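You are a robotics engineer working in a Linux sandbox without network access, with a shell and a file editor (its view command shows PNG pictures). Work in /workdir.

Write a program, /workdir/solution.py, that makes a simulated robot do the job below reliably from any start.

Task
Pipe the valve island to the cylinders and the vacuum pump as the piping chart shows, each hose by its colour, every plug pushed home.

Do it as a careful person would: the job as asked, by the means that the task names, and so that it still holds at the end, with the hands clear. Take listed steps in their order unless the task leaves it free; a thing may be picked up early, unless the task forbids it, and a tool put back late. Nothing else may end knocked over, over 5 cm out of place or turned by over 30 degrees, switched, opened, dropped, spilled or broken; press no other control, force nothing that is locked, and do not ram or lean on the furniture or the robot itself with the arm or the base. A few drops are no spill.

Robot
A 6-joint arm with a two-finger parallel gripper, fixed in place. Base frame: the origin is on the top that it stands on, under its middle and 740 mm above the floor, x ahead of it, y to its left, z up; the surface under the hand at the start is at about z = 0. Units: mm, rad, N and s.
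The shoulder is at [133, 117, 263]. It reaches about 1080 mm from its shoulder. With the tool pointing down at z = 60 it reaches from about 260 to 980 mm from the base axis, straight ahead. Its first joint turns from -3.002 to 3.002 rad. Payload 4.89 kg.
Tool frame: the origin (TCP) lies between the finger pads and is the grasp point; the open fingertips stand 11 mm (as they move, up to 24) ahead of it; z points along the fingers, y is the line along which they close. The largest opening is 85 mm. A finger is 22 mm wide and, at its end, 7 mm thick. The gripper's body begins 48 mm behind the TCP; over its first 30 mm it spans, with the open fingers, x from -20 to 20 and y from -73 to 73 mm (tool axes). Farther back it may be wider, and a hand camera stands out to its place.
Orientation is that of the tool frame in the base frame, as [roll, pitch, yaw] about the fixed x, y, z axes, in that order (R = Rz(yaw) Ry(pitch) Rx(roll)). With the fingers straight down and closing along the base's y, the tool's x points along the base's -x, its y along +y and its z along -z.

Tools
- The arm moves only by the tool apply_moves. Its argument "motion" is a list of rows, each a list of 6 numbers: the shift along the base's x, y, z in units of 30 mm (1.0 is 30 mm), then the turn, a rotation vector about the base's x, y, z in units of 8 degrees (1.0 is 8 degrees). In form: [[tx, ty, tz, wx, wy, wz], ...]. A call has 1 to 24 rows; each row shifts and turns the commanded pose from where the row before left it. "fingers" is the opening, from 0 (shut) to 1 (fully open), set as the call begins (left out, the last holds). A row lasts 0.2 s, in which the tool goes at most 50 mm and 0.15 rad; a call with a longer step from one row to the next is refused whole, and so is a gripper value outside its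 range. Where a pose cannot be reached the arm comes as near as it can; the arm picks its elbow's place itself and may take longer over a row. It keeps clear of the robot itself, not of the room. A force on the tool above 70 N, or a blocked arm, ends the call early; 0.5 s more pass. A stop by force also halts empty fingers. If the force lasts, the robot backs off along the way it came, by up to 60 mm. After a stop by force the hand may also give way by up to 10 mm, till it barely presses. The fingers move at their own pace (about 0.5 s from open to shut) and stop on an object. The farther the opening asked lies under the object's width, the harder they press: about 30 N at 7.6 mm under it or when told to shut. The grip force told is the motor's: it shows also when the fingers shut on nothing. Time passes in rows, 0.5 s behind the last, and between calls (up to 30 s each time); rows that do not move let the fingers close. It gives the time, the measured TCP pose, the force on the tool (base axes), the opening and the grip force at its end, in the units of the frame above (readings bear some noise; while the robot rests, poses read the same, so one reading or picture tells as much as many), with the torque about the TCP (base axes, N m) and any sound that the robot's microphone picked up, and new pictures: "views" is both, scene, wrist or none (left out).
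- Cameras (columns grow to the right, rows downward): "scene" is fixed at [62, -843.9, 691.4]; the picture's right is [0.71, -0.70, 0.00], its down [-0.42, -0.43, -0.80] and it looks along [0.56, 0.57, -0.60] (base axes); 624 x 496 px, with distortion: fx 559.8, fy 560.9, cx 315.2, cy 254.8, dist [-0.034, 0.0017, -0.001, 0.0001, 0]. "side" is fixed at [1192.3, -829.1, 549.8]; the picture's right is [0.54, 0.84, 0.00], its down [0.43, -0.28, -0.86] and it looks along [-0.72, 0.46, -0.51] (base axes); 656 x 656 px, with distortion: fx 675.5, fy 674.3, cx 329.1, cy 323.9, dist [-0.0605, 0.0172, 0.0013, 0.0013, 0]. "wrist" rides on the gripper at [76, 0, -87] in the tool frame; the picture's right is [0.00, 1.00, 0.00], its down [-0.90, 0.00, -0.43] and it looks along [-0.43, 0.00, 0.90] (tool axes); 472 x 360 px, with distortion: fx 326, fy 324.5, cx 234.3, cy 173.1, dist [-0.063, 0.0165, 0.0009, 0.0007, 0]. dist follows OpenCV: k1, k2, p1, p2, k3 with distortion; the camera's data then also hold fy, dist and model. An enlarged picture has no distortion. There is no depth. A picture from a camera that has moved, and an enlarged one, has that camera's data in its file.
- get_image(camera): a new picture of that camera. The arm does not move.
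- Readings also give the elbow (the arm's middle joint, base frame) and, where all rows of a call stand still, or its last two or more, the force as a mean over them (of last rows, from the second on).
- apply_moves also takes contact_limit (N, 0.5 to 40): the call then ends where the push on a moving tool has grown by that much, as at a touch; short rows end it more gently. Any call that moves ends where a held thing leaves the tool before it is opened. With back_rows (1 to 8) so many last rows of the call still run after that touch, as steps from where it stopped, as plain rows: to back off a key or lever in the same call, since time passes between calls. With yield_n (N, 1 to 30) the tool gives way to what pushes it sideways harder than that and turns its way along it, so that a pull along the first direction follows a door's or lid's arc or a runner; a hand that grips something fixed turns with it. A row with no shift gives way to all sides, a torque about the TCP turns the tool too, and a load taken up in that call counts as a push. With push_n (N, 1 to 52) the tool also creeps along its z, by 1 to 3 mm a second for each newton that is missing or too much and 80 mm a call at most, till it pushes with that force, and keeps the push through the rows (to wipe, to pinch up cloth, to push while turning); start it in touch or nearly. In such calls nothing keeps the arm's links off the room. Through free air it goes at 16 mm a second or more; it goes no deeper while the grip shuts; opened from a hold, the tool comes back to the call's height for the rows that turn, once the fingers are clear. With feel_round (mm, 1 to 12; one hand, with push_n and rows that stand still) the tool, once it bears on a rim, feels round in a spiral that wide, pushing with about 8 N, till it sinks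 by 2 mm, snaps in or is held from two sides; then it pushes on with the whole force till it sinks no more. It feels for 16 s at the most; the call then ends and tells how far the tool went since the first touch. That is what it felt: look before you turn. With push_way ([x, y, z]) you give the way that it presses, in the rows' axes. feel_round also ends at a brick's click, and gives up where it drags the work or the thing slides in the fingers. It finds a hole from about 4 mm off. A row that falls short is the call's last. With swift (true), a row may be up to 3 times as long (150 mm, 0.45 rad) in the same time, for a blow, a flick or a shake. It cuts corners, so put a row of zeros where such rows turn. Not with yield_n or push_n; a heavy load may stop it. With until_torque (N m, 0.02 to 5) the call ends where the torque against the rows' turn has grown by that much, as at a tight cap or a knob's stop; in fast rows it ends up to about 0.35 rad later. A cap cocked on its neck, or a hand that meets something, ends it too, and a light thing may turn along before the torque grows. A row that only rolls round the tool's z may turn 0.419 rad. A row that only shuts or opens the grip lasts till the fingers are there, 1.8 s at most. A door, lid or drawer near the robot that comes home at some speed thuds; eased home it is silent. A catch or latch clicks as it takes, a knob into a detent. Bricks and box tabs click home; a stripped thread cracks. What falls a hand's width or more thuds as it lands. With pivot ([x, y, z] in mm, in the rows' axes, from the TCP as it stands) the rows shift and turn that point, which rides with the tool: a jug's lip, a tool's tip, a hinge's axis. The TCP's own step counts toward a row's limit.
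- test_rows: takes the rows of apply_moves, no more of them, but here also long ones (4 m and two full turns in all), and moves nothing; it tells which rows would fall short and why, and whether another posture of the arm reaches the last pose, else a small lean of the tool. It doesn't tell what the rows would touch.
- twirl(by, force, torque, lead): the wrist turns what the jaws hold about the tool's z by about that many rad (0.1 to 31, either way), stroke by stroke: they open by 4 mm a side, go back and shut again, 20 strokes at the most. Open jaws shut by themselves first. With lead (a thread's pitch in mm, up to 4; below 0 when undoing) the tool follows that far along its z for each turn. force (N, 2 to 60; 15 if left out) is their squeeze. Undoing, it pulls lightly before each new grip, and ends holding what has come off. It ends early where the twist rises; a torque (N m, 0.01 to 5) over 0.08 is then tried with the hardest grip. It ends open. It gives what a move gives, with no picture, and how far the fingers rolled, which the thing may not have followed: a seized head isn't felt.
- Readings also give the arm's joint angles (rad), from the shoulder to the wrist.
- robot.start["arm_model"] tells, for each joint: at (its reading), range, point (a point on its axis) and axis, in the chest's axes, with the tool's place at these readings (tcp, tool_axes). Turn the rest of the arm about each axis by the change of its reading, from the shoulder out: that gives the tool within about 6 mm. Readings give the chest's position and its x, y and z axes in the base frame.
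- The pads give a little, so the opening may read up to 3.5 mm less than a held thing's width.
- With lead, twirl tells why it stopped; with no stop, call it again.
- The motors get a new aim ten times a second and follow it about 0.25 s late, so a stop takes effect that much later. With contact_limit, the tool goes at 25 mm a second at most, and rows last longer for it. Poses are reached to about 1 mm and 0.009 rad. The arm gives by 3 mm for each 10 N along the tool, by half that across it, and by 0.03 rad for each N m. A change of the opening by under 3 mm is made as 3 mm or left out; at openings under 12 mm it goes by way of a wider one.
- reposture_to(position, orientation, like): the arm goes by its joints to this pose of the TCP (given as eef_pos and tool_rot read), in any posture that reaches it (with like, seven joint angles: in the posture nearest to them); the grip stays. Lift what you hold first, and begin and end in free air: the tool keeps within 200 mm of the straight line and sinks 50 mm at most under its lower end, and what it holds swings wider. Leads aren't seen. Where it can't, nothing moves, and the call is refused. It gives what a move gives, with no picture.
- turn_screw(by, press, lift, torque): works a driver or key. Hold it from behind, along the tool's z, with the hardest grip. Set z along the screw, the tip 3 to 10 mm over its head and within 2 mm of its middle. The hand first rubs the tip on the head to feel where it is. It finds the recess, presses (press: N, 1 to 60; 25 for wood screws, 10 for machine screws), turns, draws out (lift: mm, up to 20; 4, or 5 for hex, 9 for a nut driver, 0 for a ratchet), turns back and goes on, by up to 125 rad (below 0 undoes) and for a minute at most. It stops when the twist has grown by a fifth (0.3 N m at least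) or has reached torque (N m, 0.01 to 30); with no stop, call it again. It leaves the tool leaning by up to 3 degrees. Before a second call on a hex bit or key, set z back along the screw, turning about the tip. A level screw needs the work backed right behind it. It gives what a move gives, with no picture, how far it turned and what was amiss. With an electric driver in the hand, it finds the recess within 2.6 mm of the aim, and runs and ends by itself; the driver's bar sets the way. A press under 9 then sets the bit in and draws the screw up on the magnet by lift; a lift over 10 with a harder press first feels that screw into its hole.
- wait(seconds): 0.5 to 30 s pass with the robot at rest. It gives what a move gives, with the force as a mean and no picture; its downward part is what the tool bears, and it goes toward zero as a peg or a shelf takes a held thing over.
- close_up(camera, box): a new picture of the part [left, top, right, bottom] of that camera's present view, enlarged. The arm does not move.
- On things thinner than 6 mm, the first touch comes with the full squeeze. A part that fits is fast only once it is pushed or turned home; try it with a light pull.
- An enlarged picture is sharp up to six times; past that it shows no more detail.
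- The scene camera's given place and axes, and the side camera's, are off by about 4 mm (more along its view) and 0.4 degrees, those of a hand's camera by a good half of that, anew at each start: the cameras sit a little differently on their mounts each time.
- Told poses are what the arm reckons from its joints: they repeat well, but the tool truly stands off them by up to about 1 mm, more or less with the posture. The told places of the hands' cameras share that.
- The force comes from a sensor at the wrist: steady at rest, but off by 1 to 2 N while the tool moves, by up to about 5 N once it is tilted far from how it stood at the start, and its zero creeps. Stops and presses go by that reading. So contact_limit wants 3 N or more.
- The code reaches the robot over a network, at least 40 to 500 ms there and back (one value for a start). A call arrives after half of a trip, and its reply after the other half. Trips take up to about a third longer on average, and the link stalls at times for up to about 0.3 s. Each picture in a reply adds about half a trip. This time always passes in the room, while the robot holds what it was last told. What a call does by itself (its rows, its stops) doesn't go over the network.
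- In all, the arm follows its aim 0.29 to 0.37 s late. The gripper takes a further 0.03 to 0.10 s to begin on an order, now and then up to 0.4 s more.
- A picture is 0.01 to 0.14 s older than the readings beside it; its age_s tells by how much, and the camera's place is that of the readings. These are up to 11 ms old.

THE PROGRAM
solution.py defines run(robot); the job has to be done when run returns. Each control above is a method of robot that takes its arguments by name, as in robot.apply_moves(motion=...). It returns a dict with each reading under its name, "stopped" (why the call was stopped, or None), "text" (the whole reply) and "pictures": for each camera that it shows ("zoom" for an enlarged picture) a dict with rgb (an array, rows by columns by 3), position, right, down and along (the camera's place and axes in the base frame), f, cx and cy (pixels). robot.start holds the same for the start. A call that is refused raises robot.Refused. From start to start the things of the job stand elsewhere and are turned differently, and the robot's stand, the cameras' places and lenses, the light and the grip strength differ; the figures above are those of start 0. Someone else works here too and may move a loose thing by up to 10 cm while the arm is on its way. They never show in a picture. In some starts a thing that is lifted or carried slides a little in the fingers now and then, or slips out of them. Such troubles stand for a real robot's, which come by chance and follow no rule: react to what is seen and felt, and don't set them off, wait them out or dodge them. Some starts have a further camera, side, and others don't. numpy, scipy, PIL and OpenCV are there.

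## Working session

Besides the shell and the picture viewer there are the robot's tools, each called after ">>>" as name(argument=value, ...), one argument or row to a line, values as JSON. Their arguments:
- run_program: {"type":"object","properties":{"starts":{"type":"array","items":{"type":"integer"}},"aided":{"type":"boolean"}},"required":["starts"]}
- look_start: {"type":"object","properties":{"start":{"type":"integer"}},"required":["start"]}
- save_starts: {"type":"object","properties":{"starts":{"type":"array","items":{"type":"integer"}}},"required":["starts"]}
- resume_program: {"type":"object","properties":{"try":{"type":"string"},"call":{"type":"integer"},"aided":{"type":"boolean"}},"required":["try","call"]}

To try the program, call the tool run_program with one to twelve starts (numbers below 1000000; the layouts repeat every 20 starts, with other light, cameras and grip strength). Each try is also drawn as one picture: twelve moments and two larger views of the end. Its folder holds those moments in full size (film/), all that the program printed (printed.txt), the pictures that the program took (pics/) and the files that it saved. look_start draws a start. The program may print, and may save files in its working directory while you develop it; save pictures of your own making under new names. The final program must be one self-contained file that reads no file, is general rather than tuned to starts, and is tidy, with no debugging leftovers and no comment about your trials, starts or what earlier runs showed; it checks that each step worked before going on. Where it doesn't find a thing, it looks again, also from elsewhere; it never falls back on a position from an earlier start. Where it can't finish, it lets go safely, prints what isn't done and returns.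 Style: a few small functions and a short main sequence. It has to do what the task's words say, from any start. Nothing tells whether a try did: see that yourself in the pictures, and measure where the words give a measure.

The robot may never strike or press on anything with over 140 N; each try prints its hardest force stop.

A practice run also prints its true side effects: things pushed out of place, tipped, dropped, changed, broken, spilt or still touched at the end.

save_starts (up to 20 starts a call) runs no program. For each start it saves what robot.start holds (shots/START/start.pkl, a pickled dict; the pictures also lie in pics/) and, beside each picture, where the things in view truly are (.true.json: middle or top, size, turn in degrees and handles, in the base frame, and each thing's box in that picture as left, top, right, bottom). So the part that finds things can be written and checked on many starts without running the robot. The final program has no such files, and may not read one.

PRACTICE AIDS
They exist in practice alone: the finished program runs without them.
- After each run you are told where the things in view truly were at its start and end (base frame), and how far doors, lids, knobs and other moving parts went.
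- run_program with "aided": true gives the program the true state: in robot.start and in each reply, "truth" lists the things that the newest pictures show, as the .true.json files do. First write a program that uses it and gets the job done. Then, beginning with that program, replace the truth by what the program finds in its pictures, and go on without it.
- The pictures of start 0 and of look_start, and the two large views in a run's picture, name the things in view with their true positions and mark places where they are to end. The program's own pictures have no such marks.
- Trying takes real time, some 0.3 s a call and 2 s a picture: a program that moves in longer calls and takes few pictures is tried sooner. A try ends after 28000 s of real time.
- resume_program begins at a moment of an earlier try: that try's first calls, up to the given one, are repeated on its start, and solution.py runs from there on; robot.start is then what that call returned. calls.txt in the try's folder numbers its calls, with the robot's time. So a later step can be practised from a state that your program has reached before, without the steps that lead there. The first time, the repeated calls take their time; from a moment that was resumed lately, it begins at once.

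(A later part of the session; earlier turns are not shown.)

```bash
cd /workdir; ls -la . dev runs; cat dev/p1_core.py
```

```text
.:
total 60
drwxr-xr-x  8 agent agent  4096 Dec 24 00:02 .
drwxr-xr-x 22 root  root   4096 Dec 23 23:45 ..
drwxr-xr-x  2 agent agent  4096 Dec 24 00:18 dev
-rw-r--r--  1 agent agent  2808 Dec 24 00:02 log.txt
drwxr-xr-x  2 agent agent  4096 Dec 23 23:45 pics
drwxr-xr-x 12 agent agent  4096 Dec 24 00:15 runs
drwxr-xr-x 22 agent agent  4096 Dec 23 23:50 shots
-rw-r--r--  1 agent agent 17664 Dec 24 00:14 solution.py
drwxr-xr-x  3 agent agent  4096 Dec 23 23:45 start0
drwxr-xr-x  2 agent agent  4096 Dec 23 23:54 tmp

dev:
total 116
drwxr-xr-x 2 agent agent  4096 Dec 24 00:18 .
drwxr-xr-x 8 agent agent  4096 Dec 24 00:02 ..
-rw-r--r-- 1 agent agent  3430 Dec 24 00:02 aided.py
-rw-r--r-- 1 agent agent  2358 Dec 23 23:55 base.py
-rw-r--r-- 1 agent agent   820 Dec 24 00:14 data.py
-rw-r--r-- 1 agent agent  2703 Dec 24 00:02 debug.py
-rw-r--r-- 1 agent agent  1453 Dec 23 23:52 geo.py
-rw-r--r-- 1 agent agent 25562 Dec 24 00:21 lib.py
-rw-r--r-- 1 agent agent   851 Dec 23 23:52 mont.py
-rw-r--r-- 1 agent agent  9718 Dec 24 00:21 p1_core.py
-rw-r--r-- 1 agent agent  6562 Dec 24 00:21 p2_row.py
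-rw-r--r-- 1 agent agent  9282 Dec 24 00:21 p3_plugs.py
-rw-r--r-- 1 agent agent  1104 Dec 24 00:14 probe.py
-rw-r--r-- 1 agent agent  1470 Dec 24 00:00 reach.py
-rw-r--r-- 1 agent agent  1938 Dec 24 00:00 row.py
-rw-r--r-- 1 agent agent  1242 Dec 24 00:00 rows.pkl
-rw-r--r-- 1 agent agent  1794 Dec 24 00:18 t_find.py
-rw-r--r-- 1 agent agent  1275 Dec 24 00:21 t_hand.py

runs:
total 48
drwxr-xr-x 12 agent agent 4096 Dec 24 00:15 .
drwxr-xr-x  8 agent agent 4096 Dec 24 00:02 ..
drwxr-xr-x  4 agent agent 4096 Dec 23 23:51 002_start1
drwxr-xr-x  4 agent agent 4096 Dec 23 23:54 003_start1
drwxr-xr-x  4 agent agent 4096 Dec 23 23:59 004_start1
drwxr-xr-x  4 agent agent 4096 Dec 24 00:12 005_start0
drwxr-xr-x  4 agent agent 4096 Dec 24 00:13 005_start10
drwxr-xr-x  4 agent agent 4096 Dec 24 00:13 005_start17
drwxr-xr-x  4 agent agent 4096 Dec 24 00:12 005_start19
drwxr-xr-x  4 agent agent 4096 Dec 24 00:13 005_start6
drwxr-xr-x  4 agent agent 4096 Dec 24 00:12 005_start9
drwxr-xr-x  4 agent agent 4096 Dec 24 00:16 006_start6
"""Pipes the valve island to the cylinders and the vacuum pump.

Lengths are in mm and angles in degrees. Once the row of blocks is found, all
places are in its frame: the origin on the table under port 3, x along the row,
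y into the ports and z up.
"""
from collections import namedtuple
from itertools import product

import cv2
import numpy as np
from scipy.optimize import least_squares, minimize
from scipy.spatial.transform import Rotation

# The parts' dimensions.
PORT_X = {'A': -270, 'B': -190, '1': -90, '2': -45, '3': 0, '4': 45, '5': 90,
          'C': 180, 'D': 250, 'E': 330}
PORT_Z = 50.0
BODY_HALF, BODY_RADIUS, STEM, FERRULE = 14.0, 9.0, 13.0, 8.0
HOME_Y = -14.5          # the middle of a plug's body when it is home

UP = np.array([0.0, 0.0, 1.0])
FULL_OPENING = 85.0


class Unfinished(Exception):
    """A step could not be done."""


# ---------------------------------------------------------------- geometry

def turn(yaw=0.0, tilt=0.0, roll=0.0):
    """Tilt about x, then roll about y, then yaw about z."""
    return Rotation.from_euler('ZYX', [yaw, roll, tilt], degrees=True).as_matrix()


def tool_axes(yaw=0.0, tilt=30.0, roll=0.0):
    """The tool pointing down, camera toward the heading, fingers tilted toward it."""
    return turn(yaw, tilt, roll) @ np.array([[0, 1, 0], [1, 0, 0], [0, 0, -1.0]])


def grid(xs, ys, zs):
    """Points indexed by z, y and x; axes of length one are dropped."""
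    z, y, x = np.meshgrid(zs, ys, xs, indexing='ij')
    return np.stack([x, y, z], -1).squeeze().astype(float)


def port_place(port):
    return np.array([PORT_X[port], 0.0, PORT_Z])


class View:
    """A picture and its camera, placed in the given frame."""

    def __init__(self, picture, frame=(0, 0, 0), mount_error=np.zeros(6)):
        self.picture = picture
        self.rgb = np.asarray(picture['rgb'], np.float32)
        axes = np.array([picture['right'], picture['down'], picture['along']], float)
        position = picture['position'] + mount_error[:3] @ axes
        self.position = (position - [frame[0], frame[1], 0]) @ turn(frame[2])
        self.axes = Rotation.from_rotvec(mount_error[3:], degrees=True).as_matrix() @ axes @ turn(frame[2])
        self.focal = np.array([picture['f'], picture.get('fy', picture['f'])])
        self.middle = np.array([picture['cx'], picture['cy']])
        self.dist = np.array(picture.get('dist', np.zeros(5)), float)

    def project(self, points):
        local = (np.asarray(points) - self.position) @ self.axes.T
        depth = np.maximum(local[..., 2], 1.0)
        x, y = np.clip(local[..., 0] / depth, -2, 2), np.clip(local[..., 1] / depth, -2, 2)
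        k1, k2, p1, p2, k3 = self.dist
        r2 = x * x + y * y
        radial = 1 + r2 * (k1 + r2 * (k2 + r2 * k3))
        bent = [x * radial + 2 * p1 * x * y + p2 * (r2 + 2 * x * x),
                y * radial + 2 * p2 * x * y + p1 * (r2 + 2 * y * y)]
        return np.stack(bent, -1) * self.focal + self.middle

    def at_height(self, pixel, z):
        """The point at height z that a pixel shows."""
        bent = (np.asarray(pixel, float) - self.middle) / self.focal
        ray = np.append(cv2.undistortPoints(bent.reshape(1, 1, 2), np.eye(3), self.dist), 1) @ self.axes
        return self.position + ray * (z - self.position[2]) / ray[2]

    def sample(self, points, image=None):
        """The image's values at a two-dimensional array of points; 0 outside of it."""
        pixels = self.project(points).astype(np.float32)
        return cv2.remap(self.rgb if image is None else image, pixels, None, cv2.INTER_LINEAR)


def pose_of(position, yaw=0.0, tilt=30.0, roll=0.0):
    return np.array([*position, yaw, tilt, roll], float)


def shifted(pose, by):
    return pose + np.append(by, np.zeros(3))


def hand_is_clear(pose, opening, used_ports=()):
    """Whether the hand keeps off the blocks and the chart, and from under the plugs in used ports."""
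    half = opening / 2
    tips, joints, knuckles = (grid(np.linspace(-x, x, 4), (-y, y), z) for x, y, z in
                              ((11, half + 7, 23), (12, half + 13, -15), (20, min(half + 45, 73), -48)))
    parts = [np.linspace(tips, joints, 5), np.linspace(joints, knuckles, 5),
             grid((-40, 0, 40), (-45, 45), (-80, -160)),
             grid((68, 98), (-14, 14), (-84, -114)), grid(-58, (-22, 22), (-72, -108))]
    x, y, z = (pose[:3] + np.vstack([part.reshape(-1, 3) for part in parts]) @ tool_axes(*pose[3:]).T).T
    meets = (x > -314) & (x < 364) & (y > 0) & (z < 124) | (y > 95) & (z < 285)
    for port in used_ports:
        meets |= (abs(x - PORT_X[port]) < 12) & (y > -42) & (z < 62)
    return not meets.any()


# ---------------------------------------------------------------- the arm

class Arm:
    """The robot's controls and readings in the row's frame. A pose is x, y, z, yaw, tilt, roll."""

    def __init__(self, robot):
        self.robot, self.reply = robot, robot.start
        self.frame, self.mount_error = np.zeros(3), np.zeros(6)
        self.sounds = ''
        self.camera = (self.view().position - self.pose[:3]) @ tool_axes(*self.pose[3:])
        self.camera_axes = self.view().axes @ tool_axes(*self.pose[3:])

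    @property
    def pose(self):
        axes = turn(-self.frame[2]) @ Rotation.from_euler('xyz', self.reply['tool_rot']).as_matrix()
        yaw, roll, tilt = Rotation.from_matrix(axes @ tool_axes(tilt=0).T).as_euler('ZYX', degrees=True)
        return pose_of((np.array(self.reply['eef_pos']) - [*self.frame[:2], 0]) @ turn(self.frame[2]), yaw, tilt, roll)

    @property
    def width(self):
        return self.reply['width']

    def heard(self, sound):
        """Whether a sound was heard since it was last asked for."""
        found = sound in self.sounds
        self.sounds = self.sounds.replace(sound, '')
        return found

    def reaches(self, pose):
        """Whether a pose leaves the elbow bent and the last joint inside its range."""
        axes = turn(self.frame[2]) @ tool_axes(*pose[3:])
        wrist = turn(self.frame[2]) @ pose[:3] + [*self.frame[:2], 0] - 242 * axes[:, 2] - [60, 0, 263]
        swing = np.arctan2(wrist[1], wrist[0]) - np.arcsin(min(1, 134 / np.hypot(*wrist[:2])))
        across = np.array([-np.sin(swing), np.cos(swing), 0])
        link = np.cross(axes[:, 2], across)
        link /= np.linalg.norm(link)
        stretch = np.linalg.norm(wrist - 134 * across - 100 * link)
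        return 140 < stretch < 805 and link @ axes[:, 0] < np.cos(np.radians(12))

    def rows(self, poses, pace, swing):
        """The rows that lead through poses, by at most pace mm and swing degrees each."""
        way = [self.pose]
        for pose in poses:
            gap = pose - way[-1]
            count = int(max(np.linalg.norm(gap[:3]) / pace, abs(gap[3:]).sum() / swing)) + 1
            way += list(np.linspace(way[-1], pose, count + 1)[1:])
        to_base = turn(self.frame[2])
        twists = [Rotation.from_matrix(turn(*b[3:]) @ turn(*a[3:]).T).as_rotvec(degrees=True) for a, b in zip(way, way[1:])]
        return np.hstack([np.diff(way, axis=0)[:, :3] @ to_base.T / 30, twists @ to_base.T / 8]).tolist()

    def can_go(self, *poses):
        return self.reaches(poses[-1]) and 'short' not in self.robot.test_rows(motion=self.rows(poses, 300, 45))['text']

    def go(self, *poses, pace=40.0, opening=None, **options):
        """Goes through poses, if any, and settles; tells whether nothing stopped it."""
        rows = (self.rows(poses, pace, 8) if poses else []) + [[0.0] * 6]
        if opening is not None:
            options['fingers'] = opening / FULL_OPENING
        views = options.pop('views', 'none')
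        while rows:
            self.reply = self.robot.apply_moves(motion=rows[:24], views='none' if rows[24:] else views, **options)
            self.sounds += str(self.reply.get('heard', ''))
            if self.reply['stopped'] or 'out of reach' in self.reply['text']:
                return False
            rows = rows[24:]
        return True

    def shift(self, by, **options):
        return self.go(shifted(self.pose, by), **options)

    def way_to(self, pose, height=125.0):
        """The way to a pose by a height at which the hand passes over the hoses."""
        return [shifted(end, max(0, height - end[2]) * UP) for end in (self.pose, pose)] + [pose]

    def view(self):
        """The hand camera's picture of the last move, or a new one."""
        pictures = self.reply.get('pictures') or self.robot.get_image(camera='wrist')['pictures']
        return View(pictures['wrist'], self.frame, self.mount_error)

    def close_up(self, view, points):
        """A new, enlarged picture of the part of a hand camera's view that holds the points."""
        pixels = np.clip(view.project(points).reshape(-1, 2), 0, view.rgb.shape[1::-1])
        box = [int(value) for value in (*pixels.min(0), *pixels.max(0))]
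        return View(self.robot.close_up(camera='wrist', box=box)['pictures']['zoom'], self.frame, self.mount_error)

    def look_at(self, target, distance, yaw=0.0, tilt=30.0):
        """Aims the empty hand's camera at a point, turned as near to yaw as the arm reaches."""
        for roll, swerve in product((0, -15, 15, -30, -45), (0, -20, 20, -40, 40, -60, 60, -85, 85, -120)):
            angles = np.clip(yaw + swerve, -100, 100), tilt, roll
            pose = pose_of(target - tool_axes(*angles) @ (self.camera + distance * self.camera_axes[2]), *angles)
            if hand_is_clear(pose, FULL_OPENING) and self.can_go(*self.way_to(pose)):
                self.go(*self.way_to(pose), opening=FULL_OPENING, views='wrist')
                return self.view()
        raise Unfinished('the hand camera cannot be brought to look there')
```

```bash
cd /workdir; cat dev/p2_row.py; cat dev/p3_plugs.py
```

```text
# ---------------------------------------------------------------- finding the ports

def guess_row(view):
    """The frame (x, y, yaw) at which the blocks' colours best fit a picture, and the fit from 0 to 1."""
    rgb = cv2.GaussianBlur(view.rgb, (0, 0), 1)
    level = rgb.mean(2) / np.percentile(rgb.mean(2), 90)
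    navy = ((rgb[..., 2] - rgb[..., 0]) / (rgb.sum(2) + 30) > 0.08) & (level < 0.5)
    heights = (10, 35, 80)
    expected = [(navy, grid(np.linspace(-114, 114, 9), 0, heights)),
                (~navy & (level < 0.42), grid((-304, -255, -205, -156, 151, 215, 279, 306, 354), 0, heights)),
                (level > 0.55, np.vstack([grid(range(-300, 360, 50), -25, 0), grid(range(-90, 91, 45), 20, 107)]))]
    expected = [(cv2.GaussianBlur(np.float32(mask), (0, 0), 1.5), points.reshape(-1, 3)) for mask, points in expected]

    def best_near(frame, step, yaws):
        shifts = grid(np.arange(-6, 7) * step, np.arange(-6, 7) * step, 0).reshape(-1, 1, 3) + [*frame[:2], 0]
        fits = np.array([np.mean([view.sample(shifts + points @ turn(frame[2] + yaw).T, mask).mean(1)
                                  for mask, points in expected], 0) for yaw in yaws])
        i, j = np.unravel_index(fits.argmax(), fits.shape)
        return np.append(shifts[j, 0, :2], frame[2] + yaws[i]), fits[i, j]

    density = cv2.GaussianBlur(np.float32(navy), (0, 0), 8)
    guesses = [(np.zeros(3), 0.0)]
    for row, column in np.argwhere((density == cv2.dilate(density, np.ones((41, 41)))) & (density > 0.2))[:40]:
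        frame = view.at_height((column, row), PORT_Z) * [1, 1, 0]
        if np.linalg.norm(frame) < 1100:
            for step, yaws in ((15, range(-180, 180, 5)), (4, range(-5, 6)), (1, np.linspace(-1, 1, 7))):
                frame, fit = best_near(frame, step, yaws)
            guesses.append((frame, fit))
    return max(guesses, key=lambda guess: guess[1])


def ring_match(view, port, span):
    """Places on the face within span of a port, and how well a port's ring fits at each."""
    steps = np.arange(-span - 12, span + 12.1, 0.5)
    face = port_place(port) + grid(steps, 0, steps)
    radius = np.hypot(*np.mgrid[-24:25, -24:25]) / 2
    ring = cv2.GaussianBlur(np.float32((radius > 4.9) & (radius < 8.5)), (0, 0), 1.2)
    match = cv2.matchTemplate(view.sample(face).min(2), ring, cv2.TM_CCOEFF_NORMED)
    seen = cv2.erode(view.sample(face, np.ones(view.rgb.shape[:2], np.float32)), np.ones((41, 41)))
    return face[24:-24, 24:-24], match * (seen[24:-24, 24:-24] > 0.99)


def find_ring(view, port, span=8):
    """The pixel at the middle of a port's ring, or None."""
    places, match = ring_match(view, port, span)
    if match.max() < 0.7:
        return None
    weights = np.maximum(match - 0.9 * match.max(), 0)
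    return view.project(np.tensordot(weights, places, 2) / weights.sum())


def centre_on_rings(arm, view):
    """Shifts the frame onto the pattern of rings; tells whether the picture shows that pattern."""
    matches = {port: ring_match(view, port, 60) for port in 'B12345C'}
    votes = sum(cv2.dilate(np.maximum(match - 0.5, 0), np.ones((13, 13))) for _, match in matches.values())
    votes = cv2.GaussianBlur(votes, (0, 0), 3)
    place = matches['3'][0].reshape(-1, 3)[votes.argmax()]
    arm.frame[:2] += (turn(arm.frame[2]) @ view.at_height(view.project(place), PORT_Z))[:2]
    return votes.max() > 1.0


def column_between_fingers(pictures):
    """The picture column about which the open fingers' inner edges mirror each other."""
    grey = np.log(np.max([picture['rgb'] for picture in pictures], axis=(0, 3)) + 5.0)[262:292]
    slope = cv2.Sobel(cv2.resize(grey, None, fx=5, fy=1, interpolation=cv2.INTER_CUBIC), -1, 1, 0)
    half = slope.shape[1] // 2
    mirror = sum(np.convolve(np.maximum(line[:half], 0), np.maximum(-line[half:], 0)) for line in slope)
    return ((mirror.argmax() + half) / 2 - 2) / 5


def calibrate(arm, pictures):
    """Fits the row's frame and the hand camera's mount error to the rings; tells whether they agree."""
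    column = column_between_fingers(pictures)
    on_tool = dict(pictures[0], position=arm.camera, **dict(zip(('right', 'down', 'along'), arm.camera_axes)))
    for span in (12, 5):
        views = [View(picture, arm.frame, arm.mount_error) for picture in pictures]
        rings = [{port: find_ring(view, port, span) for port in PORT_X} for view in views]
        rings = [{port: pixel for port, pixel in found.items() if pixel is not None} for found in rings]
        if min(map(len, rings)) < 3:
            return False

        def misfit(values):
            views = [View(picture, values[:3], values[3:]) for picture in pictures]
            errors = [(view.project(port_place(port)) - pixel) / 0.4
                      for view, found in zip(views, rings) for port, pixel in found.items()]
            if len(pictures) > 1:
                errors.append((View(on_tool, mount_error=values[3:]).project([0, 0, 5])[:1] - column) / 0.1)
            return np.concatenate(errors + [values[3:6] / 2.5, values[6:] / 0.3])

        fit = least_squares(misfit, np.append(arm.frame, arm.mount_error), loss='soft_l1')
        arm.frame, arm.mount_error = fit.x[:3], fit.x[3:]
    return np.median(abs(fit.fun)) < 2


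def room_views(arm):
    """Views in the base frame: those of the fixed cameras, then the hand camera's from around the base."""
    for camera in ('scene', 'side'):
        if camera in arm.robot.start['pictures']:
            yield View(arm.robot.start['pictures'][camera])
    for bearing in (-35, -60, -10, 15, 40):
        arm.frame = np.zeros(3)
        arm.go(*arm.way_to(pose_of(turn(bearing) @ [620, 0, 420], tilt=45), 350), views='both')
        yield from (View(picture) for picture in arm.reply['pictures'].values())


def find_ports(arm):
    """Sets the arm's frame to the row of ports."""
    for view in room_views(arm):
        frame, fit = guess_row(view)
        if fit < 0.65:
            continue
        arm.frame, arm.mount_error = frame, np.zeros(6)
        arm.go(*arm.way_to(pose_of([0, -170, 350]), 350))
        first = arm.look_at(port_place('3'), 300, tilt=60)
        if centre_on_rings(arm, first) and calibrate(arm, [first.picture]):
            others = [arm.look_at(port_place('3') - [0, before, 0], distance, yaw, tilt) for before, distance, yaw, tilt
                      in ((40, 200, 35, 50), (70, 160, 0, 30), (40, 200, -45, 55))]
            if calibrate(arm, [view.picture for view in [first] + others]):
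                return
    raise Unfinished('the ports were not found')


# ---------------------------------------------------------------- seeing colours and the chart

COLOURS = ('red', 'green', 'blue', 'yellow', 'black')


def colour_masks(view):
    """For each hose colour, how surely each pixel has it, from 0 to 1."""
    rgb = cv2.GaussianBlur(view.rgb, (0, 0), 0.7) + 4
    light = rgb.min(2)
    rgb /= np.median(rgb[light >= np.percentile(light, 70)], axis=0)
    r, g, b = np.log(rgb).transpose(2, 0, 1)
    leads = {'red': r - np.maximum(g, b) - 0.45,
             'green': g - np.maximum(r, b) - 0.2,
             'blue': b - np.maximum(r, g) - 0.27,
             'yellow': np.minimum(np.minimum(r, g) - b - 0.4, 0.5 - abs(r - g))}
    masks = {colour: np.clip(0.5 + lead / 0.2, 0, 1) for colour, lead in leads.items()}
    grey = rgb.max(2)
    backdrop = cv2.blur(cv2.morphologyEx(grey, cv2.MORPH_CLOSE, np.ones((65, 65))), (31, 31))
    dark = np.clip(0.5 + (0.57 - grey / np.clip(backdrop, 0.6, 1.1)) / 0.15, 0, 1)
    masks['black'] = dark * (1 - cv2.dilate(np.max(list(masks.values()), 0), np.ones((5, 5))))
    return masks


def chart_dots(view):
    """The round dots at which the chart's lines end, as (column, row, colour) from left to right."""
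    dots = []
    around = np.linspace(0, 2 * np.pi, 32, endpoint=False)
    for colour, mask in colour_masks(view).items():
        mask = np.uint8(cv2.resize(mask, None, fx=3, fy=3) > 0.5)
        radius = cv2.GaussianBlur(cv2.distanceTransform(mask, cv2.DIST_L2, 5), (0, 0), 1.5)
        for row, column in np.argwhere((radius == cv2.dilate(radius, np.ones((31, 31)))) & (radius > 8) & (radius < 24)):
            circle = [column, row] + 2 * radius[row, column] * np.c_[np.cos(around), np.sin(around)]
            if cv2.remap(mask, np.float32([circle]), None, cv2.INTER_NEAREST).mean() < 0.27:
                dots.append((column, row, colour))
    return sorted(dots)


def piping_in(view):
    """Each port's hose colour, from the chart's line of ten dots, or None."""
    dots = chart_dots(view)
    for (x0, y0, _), (x1, y1, _) in product(dots, dots):
        if x1 > x0 + 400:
            line = [colour for x, y, colour in dots if x0 <= x <= x1 and abs(y0 + (y1 - y0) * (x - x0) / (x1 - x0) - y) < 9]
            if len(line) == 10 and set(line[2:7]) == set(line[:2] + line[7:]) == set(COLOURS):
                return dict(zip(PORT_X, line))
    return None


def read_chart(arm):
    """Looks at the chart behind the row; gives each port's hose colour."""
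    for (distance, tilt), x in product(((340, 65), (300, 72), (400, 60)), (0, -100, 100, -200, 200)):
        piping = piping_in(arm.look_at(np.array([x, 130, 150]), distance, tilt=tilt))
        if piping:
            return piping
    raise Unfinished('the piping chart could not be read')


# ---------------------------------------------------------------- seeing plugs and hoses

Plug = namedtuple('Plug', 'colour middle yaw fit')


class TableMap:
    """The hoses and loose plugs in a picture taken from above with the fingers wide open."""

    def __init__(self, view, used_ports):
        self.view, self.masks = view, colour_masks(view)
        height, width = view.rgb.shape[:2]
        finger = np.array([[0, 0.74], [0.14, 0.62], [0.22, 0.58], [0.3, 0.6], [0.3, 0.8], [0.2, 1], [0, 1]])
        fingers = [finger * [width, height], ([1, 0] + finger * [-1, 1]) * [width, height]]
        blocks = view.project(grid((-313, 363), (-1.5, 80), (0, 60, 120)))
        self.seen = 1 - self.outline(fingers + [blocks])
        self.seen[[0, -1]] = self.seen[:, [0, -1]] = 0
        in_ports = self.outline([view.project(port_place(port) + grid((-11, 11), (-38, 0), (-9, 9))) for port in used_ports])
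        self.masks = {colour: mask * self.seen * (1 - in_ports) for colour, mask in self.masks.items()}
        self.plugs = [plug for colour in COLOURS for plug in self.find_plugs(colour)]

    def outline(self, pixel_groups):
        mask = np.zeros(self.view.rgb.shape[:2], np.float32)
        for pixels in pixel_groups:
            cv2.fillConvexPoly(mask, cv2.convexHull(np.int32(pixels).reshape(-1, 2)), 1)
        return mask

    def find_plugs(self, colour):
        """The two best fits of a plug's outline: a body, a gap at the ferrule, then the hose."""
        x, y, _ = np.moveaxis(grid(range(-14, 15), range(-40, 41), 0), -1, 0)
        body = (abs(x) < BODY_RADIUS) & (abs(y) < BODY_HALF)
        border = ((abs(x) > BODY_RADIUS) | (abs(y) > BODY_HALF)) & (abs(y) < 20) & ((abs(x) > 5) | (colour != 'black'))
        hose, ahead = (abs(x) < 3) & (y < -24), (abs(x) < 3) & (y > 29)
        template = np.float32(sum(weight * part / part.sum()
                                  for weight, part in ((0.8, body), (-0.6, border), (0.2, hose), (-0.1, ahead))))
        table = grid(range(-620, 620, 2), range(-340, 60, 2), 11)
        filled = cv2.GaussianBlur(self.view.sample(table, self.masks[colour]), (0, 0), 3.5)
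        fits, likely = [], self.masks[colour] + 0.4 * (1 - self.seen)
        for spot, yaw in product(table[(filled == cv2.dilate(filled, np.ones((9, 9)))) & (filled > 0.45) & (filled < 0.99)],
                                 range(-180, 180, 3)):
            patch = spot + grid(range(-32, 33), range(-58, 59), 0) @ turn(yaw).T
            match = cv2.matchTemplate(self.view.sample(patch, likely), template, cv2.TM_CCORR)
            for row, column in np.argwhere((match == cv2.dilate(match, np.ones((11, 11)))) & (match > 0.52)):
                fits.append(Plug(colour, patch[row + 40, column + 14] - 2 * UP, yaw, match[row, column]))
        plugs = []
        for plug in sorted(fits, key=lambda plug: -plug.fit):
            if all(max(abs((plug.middle - other.middle) @ turn(other.yaw))[:2] / [15, 24]) > 1 for other in plugs):
                plugs.append(plug)
        return plugs[:2]

    def trace(self, plug, length):
        """Places and headings along the hose behind a plug, every 5 mm as far as it is seen."""
        others = np.max([mask for colour, mask in self.masks.items() if colour != plug.colour], 0)
        support = np.maximum(self.masks[plug.colour], 0.4 * others)
        path = [(plug.middle + turn(plug.yaw) @ [0, -25, -3], plug.yaw)]
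        bends = np.arange(-24, 25, 3)
        for _ in range(length // 5):
            place, yaw = path[-1]
            feelers = np.array([grid((-2, 0, 2), range(-15, -2, 2), 0).reshape(-1, 3) @ turn(yaw + bend).T for bend in bends])
            fits = self.view.sample(place + feelers, support).mean(1) - abs(bends) / 400
            if fits.max() < 0.3:
                break
            yaw += bends[fits.argmax()]
            path.append((place + turn(yaw) @ [0, -5, 0], yaw))
        return path


def plug_edges(eye):
    """Points on the edges that a plug shows to an eye, and the directions across them, in its own axes."""
    facets = [turn(roll=45 * k)[:, 2] for k in range(9)]
    corners = [turn(roll=45 * k + 22.5)[:, 2] * BODY_RADIUS / np.cos(np.pi / 8) for k in range(8)]
    shown = [facet @ eye > BODY_RADIUS for facet in facets]
    axis = np.array([0, 1.0, 0])
    side = np.cross(axis, eye) / np.hypot(eye[0], eye[2])
    along = [corners[k] + y * axis for k in range(8) if shown[k] or shown[k + 1] for y in np.linspace(-12, 13, 8)]
    along += [x * side + y * axis for x in (-4, 4) for y in (18, 21, 24)]
    across = [point + end * BODY_HALF * axis for k in range(8) for end in (-1, 1) if shown[k] or end * eye[1] > BODY_HALF + 8
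              for point in np.linspace(corners[k - 1], corners[k], 7)[1:-1] if abs(facets[k] @ side) < 0.9]
    across += [x * side + (BODY_HALF + STEM) * axis for x in np.linspace(-2, 2, 8)]
    return np.array(along + across), np.array([side] * len(along) + [axis] * len(across))


def fit_plug(view, middle, axes, shifts, turns):
    """Fits a plug's edges near a guessed pose; gives its middle, its angles off the guess and the fit."""
    pixel = np.linalg.norm(middle - view.position) / view.focal[0]
    shifts = shifts.reshape(-1, 3)

    def blurred(blur):
        blur = max(blur, 0.7 * pixel)
        return blur, cv2.GaussianBlur(np.sqrt(view.rgb), (0, 0), blur / pixel)

    def contrast(shifts, angles, points, normals, blur, image):
        sides = [middle + (shifts.reshape(-1, 1, 3) + (points + side * normals) @ turn(*angles).T) @ axes.T for side in (-blur, blur)]
        step = np.linalg.norm(view.sample(sides[0], image) - view.sample(sides[1], image), axis=-1)
        return (step / (step + 2)).mean(1)

    def refined(pose, edges):
        for level in (coarse, fine):
            fit = minimize(lambda p: -contrast(p[:3], p[3:], *edges, *level)[0], pose, method='Nelder-Mead',
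                           options={'initial_simplex': pose + np.eye(7, 6) * [0.3, 0.3, 1, 1, 2, 3], 'xatol': 0.05})
            pose = fit.x
        return middle + axes @ pose[:3], pose[3:], -fit.fun

    coarse, fine, starts = blurred(0.45), blurred(0.2), []
    for angles in turns:
        edges = plug_edges((view.position - middle) @ axes @ turn(*angles))
        fits = contrast(shifts, angles, *edges, *coarse)
        starts.append((fits.max(), np.append(shifts[fits.argmax()], angles), edges))
    starts.sort(key=lambda start: -start[0])
    return max((refined(pose, edges) for _, pose, edges in starts[:2]), key=lambda fit: fit[2])
```

```bash
cd /workdir; cat dev/debug.py; cat dev/aided.py; cat dev/data.py dev/mont.py; cat dev/t_hand.py dev/t_find.py
```

```text
# ---- development wrapper
import pickle, time, traceback
def log(*a):
    with open('log.txt', 'a') as f: print(*a, file=f)
np.set_printoptions(precision=1, suppress=True, linewidth=200)
class Spy:
    def __init__(s, robot):
        s._r = robot; s.start = robot.start; s.Refused = robot.Refused; s.n = 0; s.arm = None; s.truth = robot.start.get('truth')
    def __getattr__(s, name):
        def call(**kw):
            r = getattr(s._r, name)(**kw); s.n += 1
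            who = [f.name for f in traceback.extract_stack()[:-1] if f.name not in ('steps', 'go', 'travel', 'shift', 'view', '<listcomp>', '<genexpr>')][-2:]
            if r.get('truth'): s.truth = r['truth']
            if 'eef_pos' in r:
                p = (np.array(r['eef_pos']) - [*s.arm.frame[:2], 0]) @ turn(s.arm.frame[2])
                log('  #%d' % s.n, '/'.join(who), r['time'], p, 'F', r['contact_force'], 'w', r['width'], (r['stopped'] or '')[:70], r.get('heard', ''))
            for c, pic in (r.get('pictures') or {}).items():
                d = dict(pic); d['rgb'] = cv2.imencode('.png', d['rgb'])[1]
                rr = r if 'eef_pos' in r else s.arm.reply
                pickle.dump(dict(pic=d, frame=s.arm.frame.copy(), mount=s.arm.mount_error.copy(), who=who, truth=r.get('truth'), reply={k: rr[k] for k in ('eef_pos', 'tool_rot', 'width', 'contact_force')}), open('v%03d_%s.pkl' % (s.n, c), 'wb'))
            return r
        return call
_init = Arm.__init__
def _spy_init(self, robot):
    robot.arm = self; _init(self, robot)
Arm.__init__ = _spy_init
def _short(x):
    if isinstance(x, (Arm, View)): return '.'
    if isinstance(x, np.ndarray) and x.size > 6: return '[..]'
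    if isinstance(x, (float, np.floating)): return '%.2f' % x
    if isinstance(x, (tuple, list)): return '(' + ' '.join(_short(v) for v in x[:12]) + ')'
    if isinstance(x, dict): return '{..}' if 'rgb' in x else '{' + ' '.join('%s:%s' % (k, _short(v)) for k, v in x.items()) + '}'
    return str(x)[:80]
def _trace(name):
    f = globals().get(name)
    if f is None: return
    def g(*a, **k):
        try: r = f(*a, **k)
        except Exception as e:
            log(name, _short(a), 'RAISED', repr(e)); raise
        log(name, _short(a), '->', _short(r))
        if name == 'calibrate': log('   frame', np.round(a[0].frame, 2).tolist(), 'mount', np.round(a[0].mount_error, 2).tolist())
        return r
    globals()[name] = g
for _n in 'guess_row centre_on_rings calibrate read_chart find_plugs plan_grip plan_drag pick_up plug_in_hand push_home insert drag_clear lay_down seated connect'.split(): _trace(_n)
_run = run
def run(robot):
    t = time.process_time()
    _run(Spy(robot)); log('cpu', time.process_time() - t)

def true_plugs(arm, colour):
    T = arm.robot.truth
    T = T['things'] if isinstance(T, dict) else T
    out = []
    hose = [t for t in T if t['name'] == colour + ' air hose']
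    for t in T:
        if t['name'] == colour + ' hose plug':
            yaw = (t['yaw'] + 90) % 180 - 90
            c = (np.array(t['centre']) - [*arm.frame[:2], 0]) @ turn(arm.frame[2]) - turn(yaw) @ [0, 2.5, 0]
            if c[2] < 30: out.append((c, yaw, t['tilt']))
    return sorted(out, key=lambda p: p[0][0])

def run(robot):
    arm = Arm(robot)
    find_ports(arm)
    arm.look_at(np.array([-20, 130, 150.]), 330, tilt=65)
    for colour, port in (('red', 'B'), ('red', '1'), ('green', '4'), ('green', 'C'), ('blue', 'A'), ('blue', '2'), ('yellow', '3'), ('yellow', 'D'), ('black', '5'), ('black', 'E')):
      for attempt in range(2):
        log('==', colour, port)
        x = dict(blue=-280, red=-130, green=20, yellow=160, black=300)[colour]
        arm.look_at(np.array([x, -170, 0.]), 330)
        found = true_plugs(arm, colour)
        if not found: continue
        c, yaw, _ = found[0]
        arm.look_at(c, 200, yaw)
        found = true_plugs(arm, colour)
        if not found: continue
        c, yaw, _ = found[0]; log(found)
        for roll, tilt in product((0, -8, -15), (30, 20, 10)):
            axes = tool_axes(yaw, tilt, roll); t = np.radians(tilt)
            g = c * [1, 1, 0] + 9 * UP + turn(yaw, 0, roll) @ [0, 9.5 - 23 * np.sin(t) - 11 * np.cos(t), 23 * np.cos(t) + 11 * np.sin(t) - 7.5 + 21 * np.tan(np.radians(-roll))]
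            if arm.reaches(g, axes) and arm.reaches(g + 100 * UP, axes): break
        else: continue
        log('tilt', tilt, 'roll', roll)
        arm.travel((g + 22 * UP, axes), height=100, opening=28)
        arm.go((g, axes), contact_limit=6)
        arm.fingers(0)
        if not 17 < arm.width < 20.5:
            arm.view(); arm.fingers(28); arm.shift(30 * UP); continue
        held = (c * [1, 1, 0] + 9 * UP - arm.position) @ arm.axes; held[1] = 0
        for roll in (0, -10, -20, -30, -40):
            axes = tool_axes(0, 30, roll)
            pre = port_place(port) + [0, -70, 15] - axes @ held
            if arm.reaches(pre, axes) and arm.reaches(pre + 45 * UP, axes): break
        arm.travel((pre, axes), pace=25, views='wrist')
        v = arm.view()
        px = find_ring(v, port); log('ring', None if px is None else v.at_height(px, PORT_Z), 'roll', roll)
        arm.close_up(v, arm.position + arm.axes @ held + grid((-14, 14), (-30, 36), 0))
        if arm.width < 15: continue
        axes = tool_axes(0, tilt, roll)
        home = port_place(port) + [0, HOME_Y, 0] - axes @ held
        arm.go((home - [0, 19, 0], axes), pace=15)
        arm.go((home - [0, 3, 0], axes), contact_limit=15)
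        log('depth', (arm.position - home))
        if (arm.position - home)[1] > -10.5:
            arm.shift([0, 16, 0], pace=2, contact_limit=22)
            log('depth', (arm.position - home))
            arm.go((arm.position + arm.force * 0.35, arm.axes))
            if port == 'E':
                for k in range(8): arm.shift([0, -2, 0])
                arm.shift([0, 16, 0], pace=2, contact_limit=22)
            arm.fingers(28)
            arm.shift(-45 * arm.axes[:, 2])
            arm.look_at(port_place(port) + [0, -30, 0], 200)
            break
        arm.shift([0, -80, 0]); arm.shift([0, 0, -38], contact_limit=5); arm.fingers(28); arm.shift(30 * UP)
import sys,glob,pickle,numpy as np,cv2
sys.path.insert(0,'/workdir'); sys.path.insert(0,'/workdir/dev')
from mont import mont
def load(f,S):
    d=pickle.load(open(f,'rb')); d['pic']['rgb']=cv2.imdecode(d['pic']['rgb'],1); d['view']=S.View(d['pic'],d['frame'],d['mount']); d['f']=f
    d['name']=f.split('/')[-2].split('start')[1]+':'+f.split('/')[-1][1:4]
    fr=d['frame']; d['p']=(np.array(d['reply']['eef_pos'])-[*fr[:2],0])@S.turn(fr[2]); d['R']=S.turn(-fr[2])@S.Rotation.from_euler('xyz',d['reply']['tool_rot']).as_matrix()
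    T=d['truth'] or []; T=T['things'] if isinstance(T,dict) else T
    d['plugs']=[(t['name'].split()[0],(np.array(t['centre'])-[*fr[:2],0])@S.turn(fr[2]),t['yaw'],t['tilt']) for t in T if 'plug' in t['name']]
    return d
def bgr(d): return np.ascontiguousarray(d['pic']['rgb'][:,:,::-1])
import sys,pickle,numpy as np,cv2
def load(f):
    if f.endswith('.pkl'): return pickle.load(open(f,'rb'))['rgb'][:,:,::-1].copy()
    return cv2.imread(f)
def mont(ims,cols,out,names=None,scale=1):
    h=max(i.shape[0] for i in ims); w=max(i.shape[1] for i in ims)
    rows=-(-len(ims)//cols); M=np.zeros((rows*h,cols*w,3),np.uint8)
    for k,i in enumerate(ims):
        i=np.ascontiguousarray(i)
        if names: cv2.putText(i,names[k],(3,14),0,0.5,(255,0,255),1)
        M[k//cols*h:k//cols*h+i.shape[0],k%cols*w:k%cols*w+i.shape[1]]=i
    if scale!=1: M=cv2.resize(M,None,fx=scale,fy=scale,interpolation=cv2.INTER_AREA if scale<1 else cv2.INTER_CUBIC)
    cv2.imwrite(out,M)
if __name__=='__main__':
    fs=sys.argv[3:]
    mont([load(f) for f in fs],int(sys.argv[1]),'/workdir/tmp/m.png',[f.split('/')[-1][:-4] for f in fs],float(sys.argv[2]))
from data import *
import lib as S, time
np.set_printoptions(precision=1,suppress=True)
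t=time.time()
for run in sorted(glob.glob(sys.argv[1])):
    class R: start=pickle.load(open('/workdir/shots/%s/start.pkl'%run.split('start')[1],'rb'))
    arm=S.Arm(R); W=[load(f,S) for f in sorted(glob.glob(run+'/v*wrist.pkl'))]; arm.frame=W[4]['frame']
    ok=S.calibrate(arm,[d['pic'] for d in W[:4]]); E=[]
    for f in sorted(glob.glob(run+'/v*zoom.pkl')):
        d=load(f,S); A=d['R']@S.tool_axes().T; re=lambda p:(S.turn(d['frame'][2])@p+[*(d['frame']-arm.frame)[:2],0])@S.turn(arm.frame[2])
        if not d['plugs'] or d['reply']['width']<15: continue
        mid=re(d['p'])+A@[0,11.5,-18]
        m,an,q=S.fit_plug(S.View(d['pic'],arm.frame,arm.mount_error),mid,A,S.grid(np.arange(-1.8,2,.6),np.arange(-10,8,.6),np.arange(-6,11,2.)),[(0,p,0) for p in range(-20,31,5)])
        col,c,yaw,tilt=min(d['plugs'],key=lambda p:np.linalg.norm(p[1]-mid)); ax=A@S.turn(*an)
        e=np.r_[((m-mid)@A)[0],m+2.5*ax[:,1]-re(c),np.degrees(np.arcsin(ax[2,1]))-(tilt-90),q*100]; E.append(e)
        if abs(e[3])>1.5 or abs(e[4])>3.5 or q<.42: print('   ',d['name'],col,'err',e,'tilt',tilt,an)
    print(run[-7:],ok,arm.frame,arm.mount_error,np.median(E,0),np.std(E,0))
print(time.time()-t)
from data import *
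import lib as S, time
np.set_printoptions(precision=1,suppress=True)
bad=[];E=[];t=time.time();n=0;good=[]
for run in sorted(glob.glob(sys.argv[1])):
    ds=[load(f,S) for f in sorted(glob.glob(run+'/v*wrist.pkl'))]
    print(run,S.piping_in(ds[4]['view']),len(S.chart_dots(ds[4]['view'])))
    for d in ds[5:]:
        if d['reply']['width']<80: continue
        v=d['view']; n+=1
        used=[p for p in S.PORT_X if any(np.linalg.norm(c-S.port_place(p))<25 for _,c,_,_ in d['plugs'])]
        m=S.TableMap(v,used); T=[(col,c,yaw) for col,c,yaw,_ in d['plugs'] if c[2]<30]; msg=''
        for p in m.plugs:
            c=p.middle+S.turn(p.yaw)@[0,2.5,0]
            e=[(np.linalg.norm((c-tc)[:2]),(p.yaw-ty+180)%360-180) for col,tc,ty in T if col==p.colour]
            if not e or min(e)[0]>6 or abs(min(e)[1])>12: msg+=' false %s %s %d %.2f %s'%(p.colour,p.middle,p.yaw,p.fit,np.array(min(e)) if e else '')
            else: E.append(min(e)); good.append(p.fit)
        for col,tc,ty in T:
            if v.sample(tc+S.grid((-10,0,10),(-20,0,15),0)@S.turn(ty).T,m.seen).min()>.9 and not any(p.colour==col and np.linalg.norm(p.middle-tc)<9 for p in m.plugs): msg+=' missed %s %s'%(col,tc)
        if msg:
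            print(d['name'],msg); im=bgr(d)
            for p in m.plugs:
                cv2.polylines(im,[np.int32(v.project(p.middle+np.array([[-9,-14,0],[9,-14,0],[9,14,0],[0,27,0],[-9,14,0]])@S.turn(p.yaw).T))],True,(255,0,255))
                cv2.polylines(im,[np.int32(v.project([q for q,_ in m.trace(p,200)]))],False,(255,255,0))
            bad.append((im,d['name']))
print(n,(time.time()-t)/n,len(E),np.sqrt((np.array(E)**2).mean(0)),np.percentile(good,[0,1,5,50])*100)
if bad: mont([b[0] for b in bad[:12]],4,'/workdir/tmp/m.png',[b[1] for b in bad],0.8)
```

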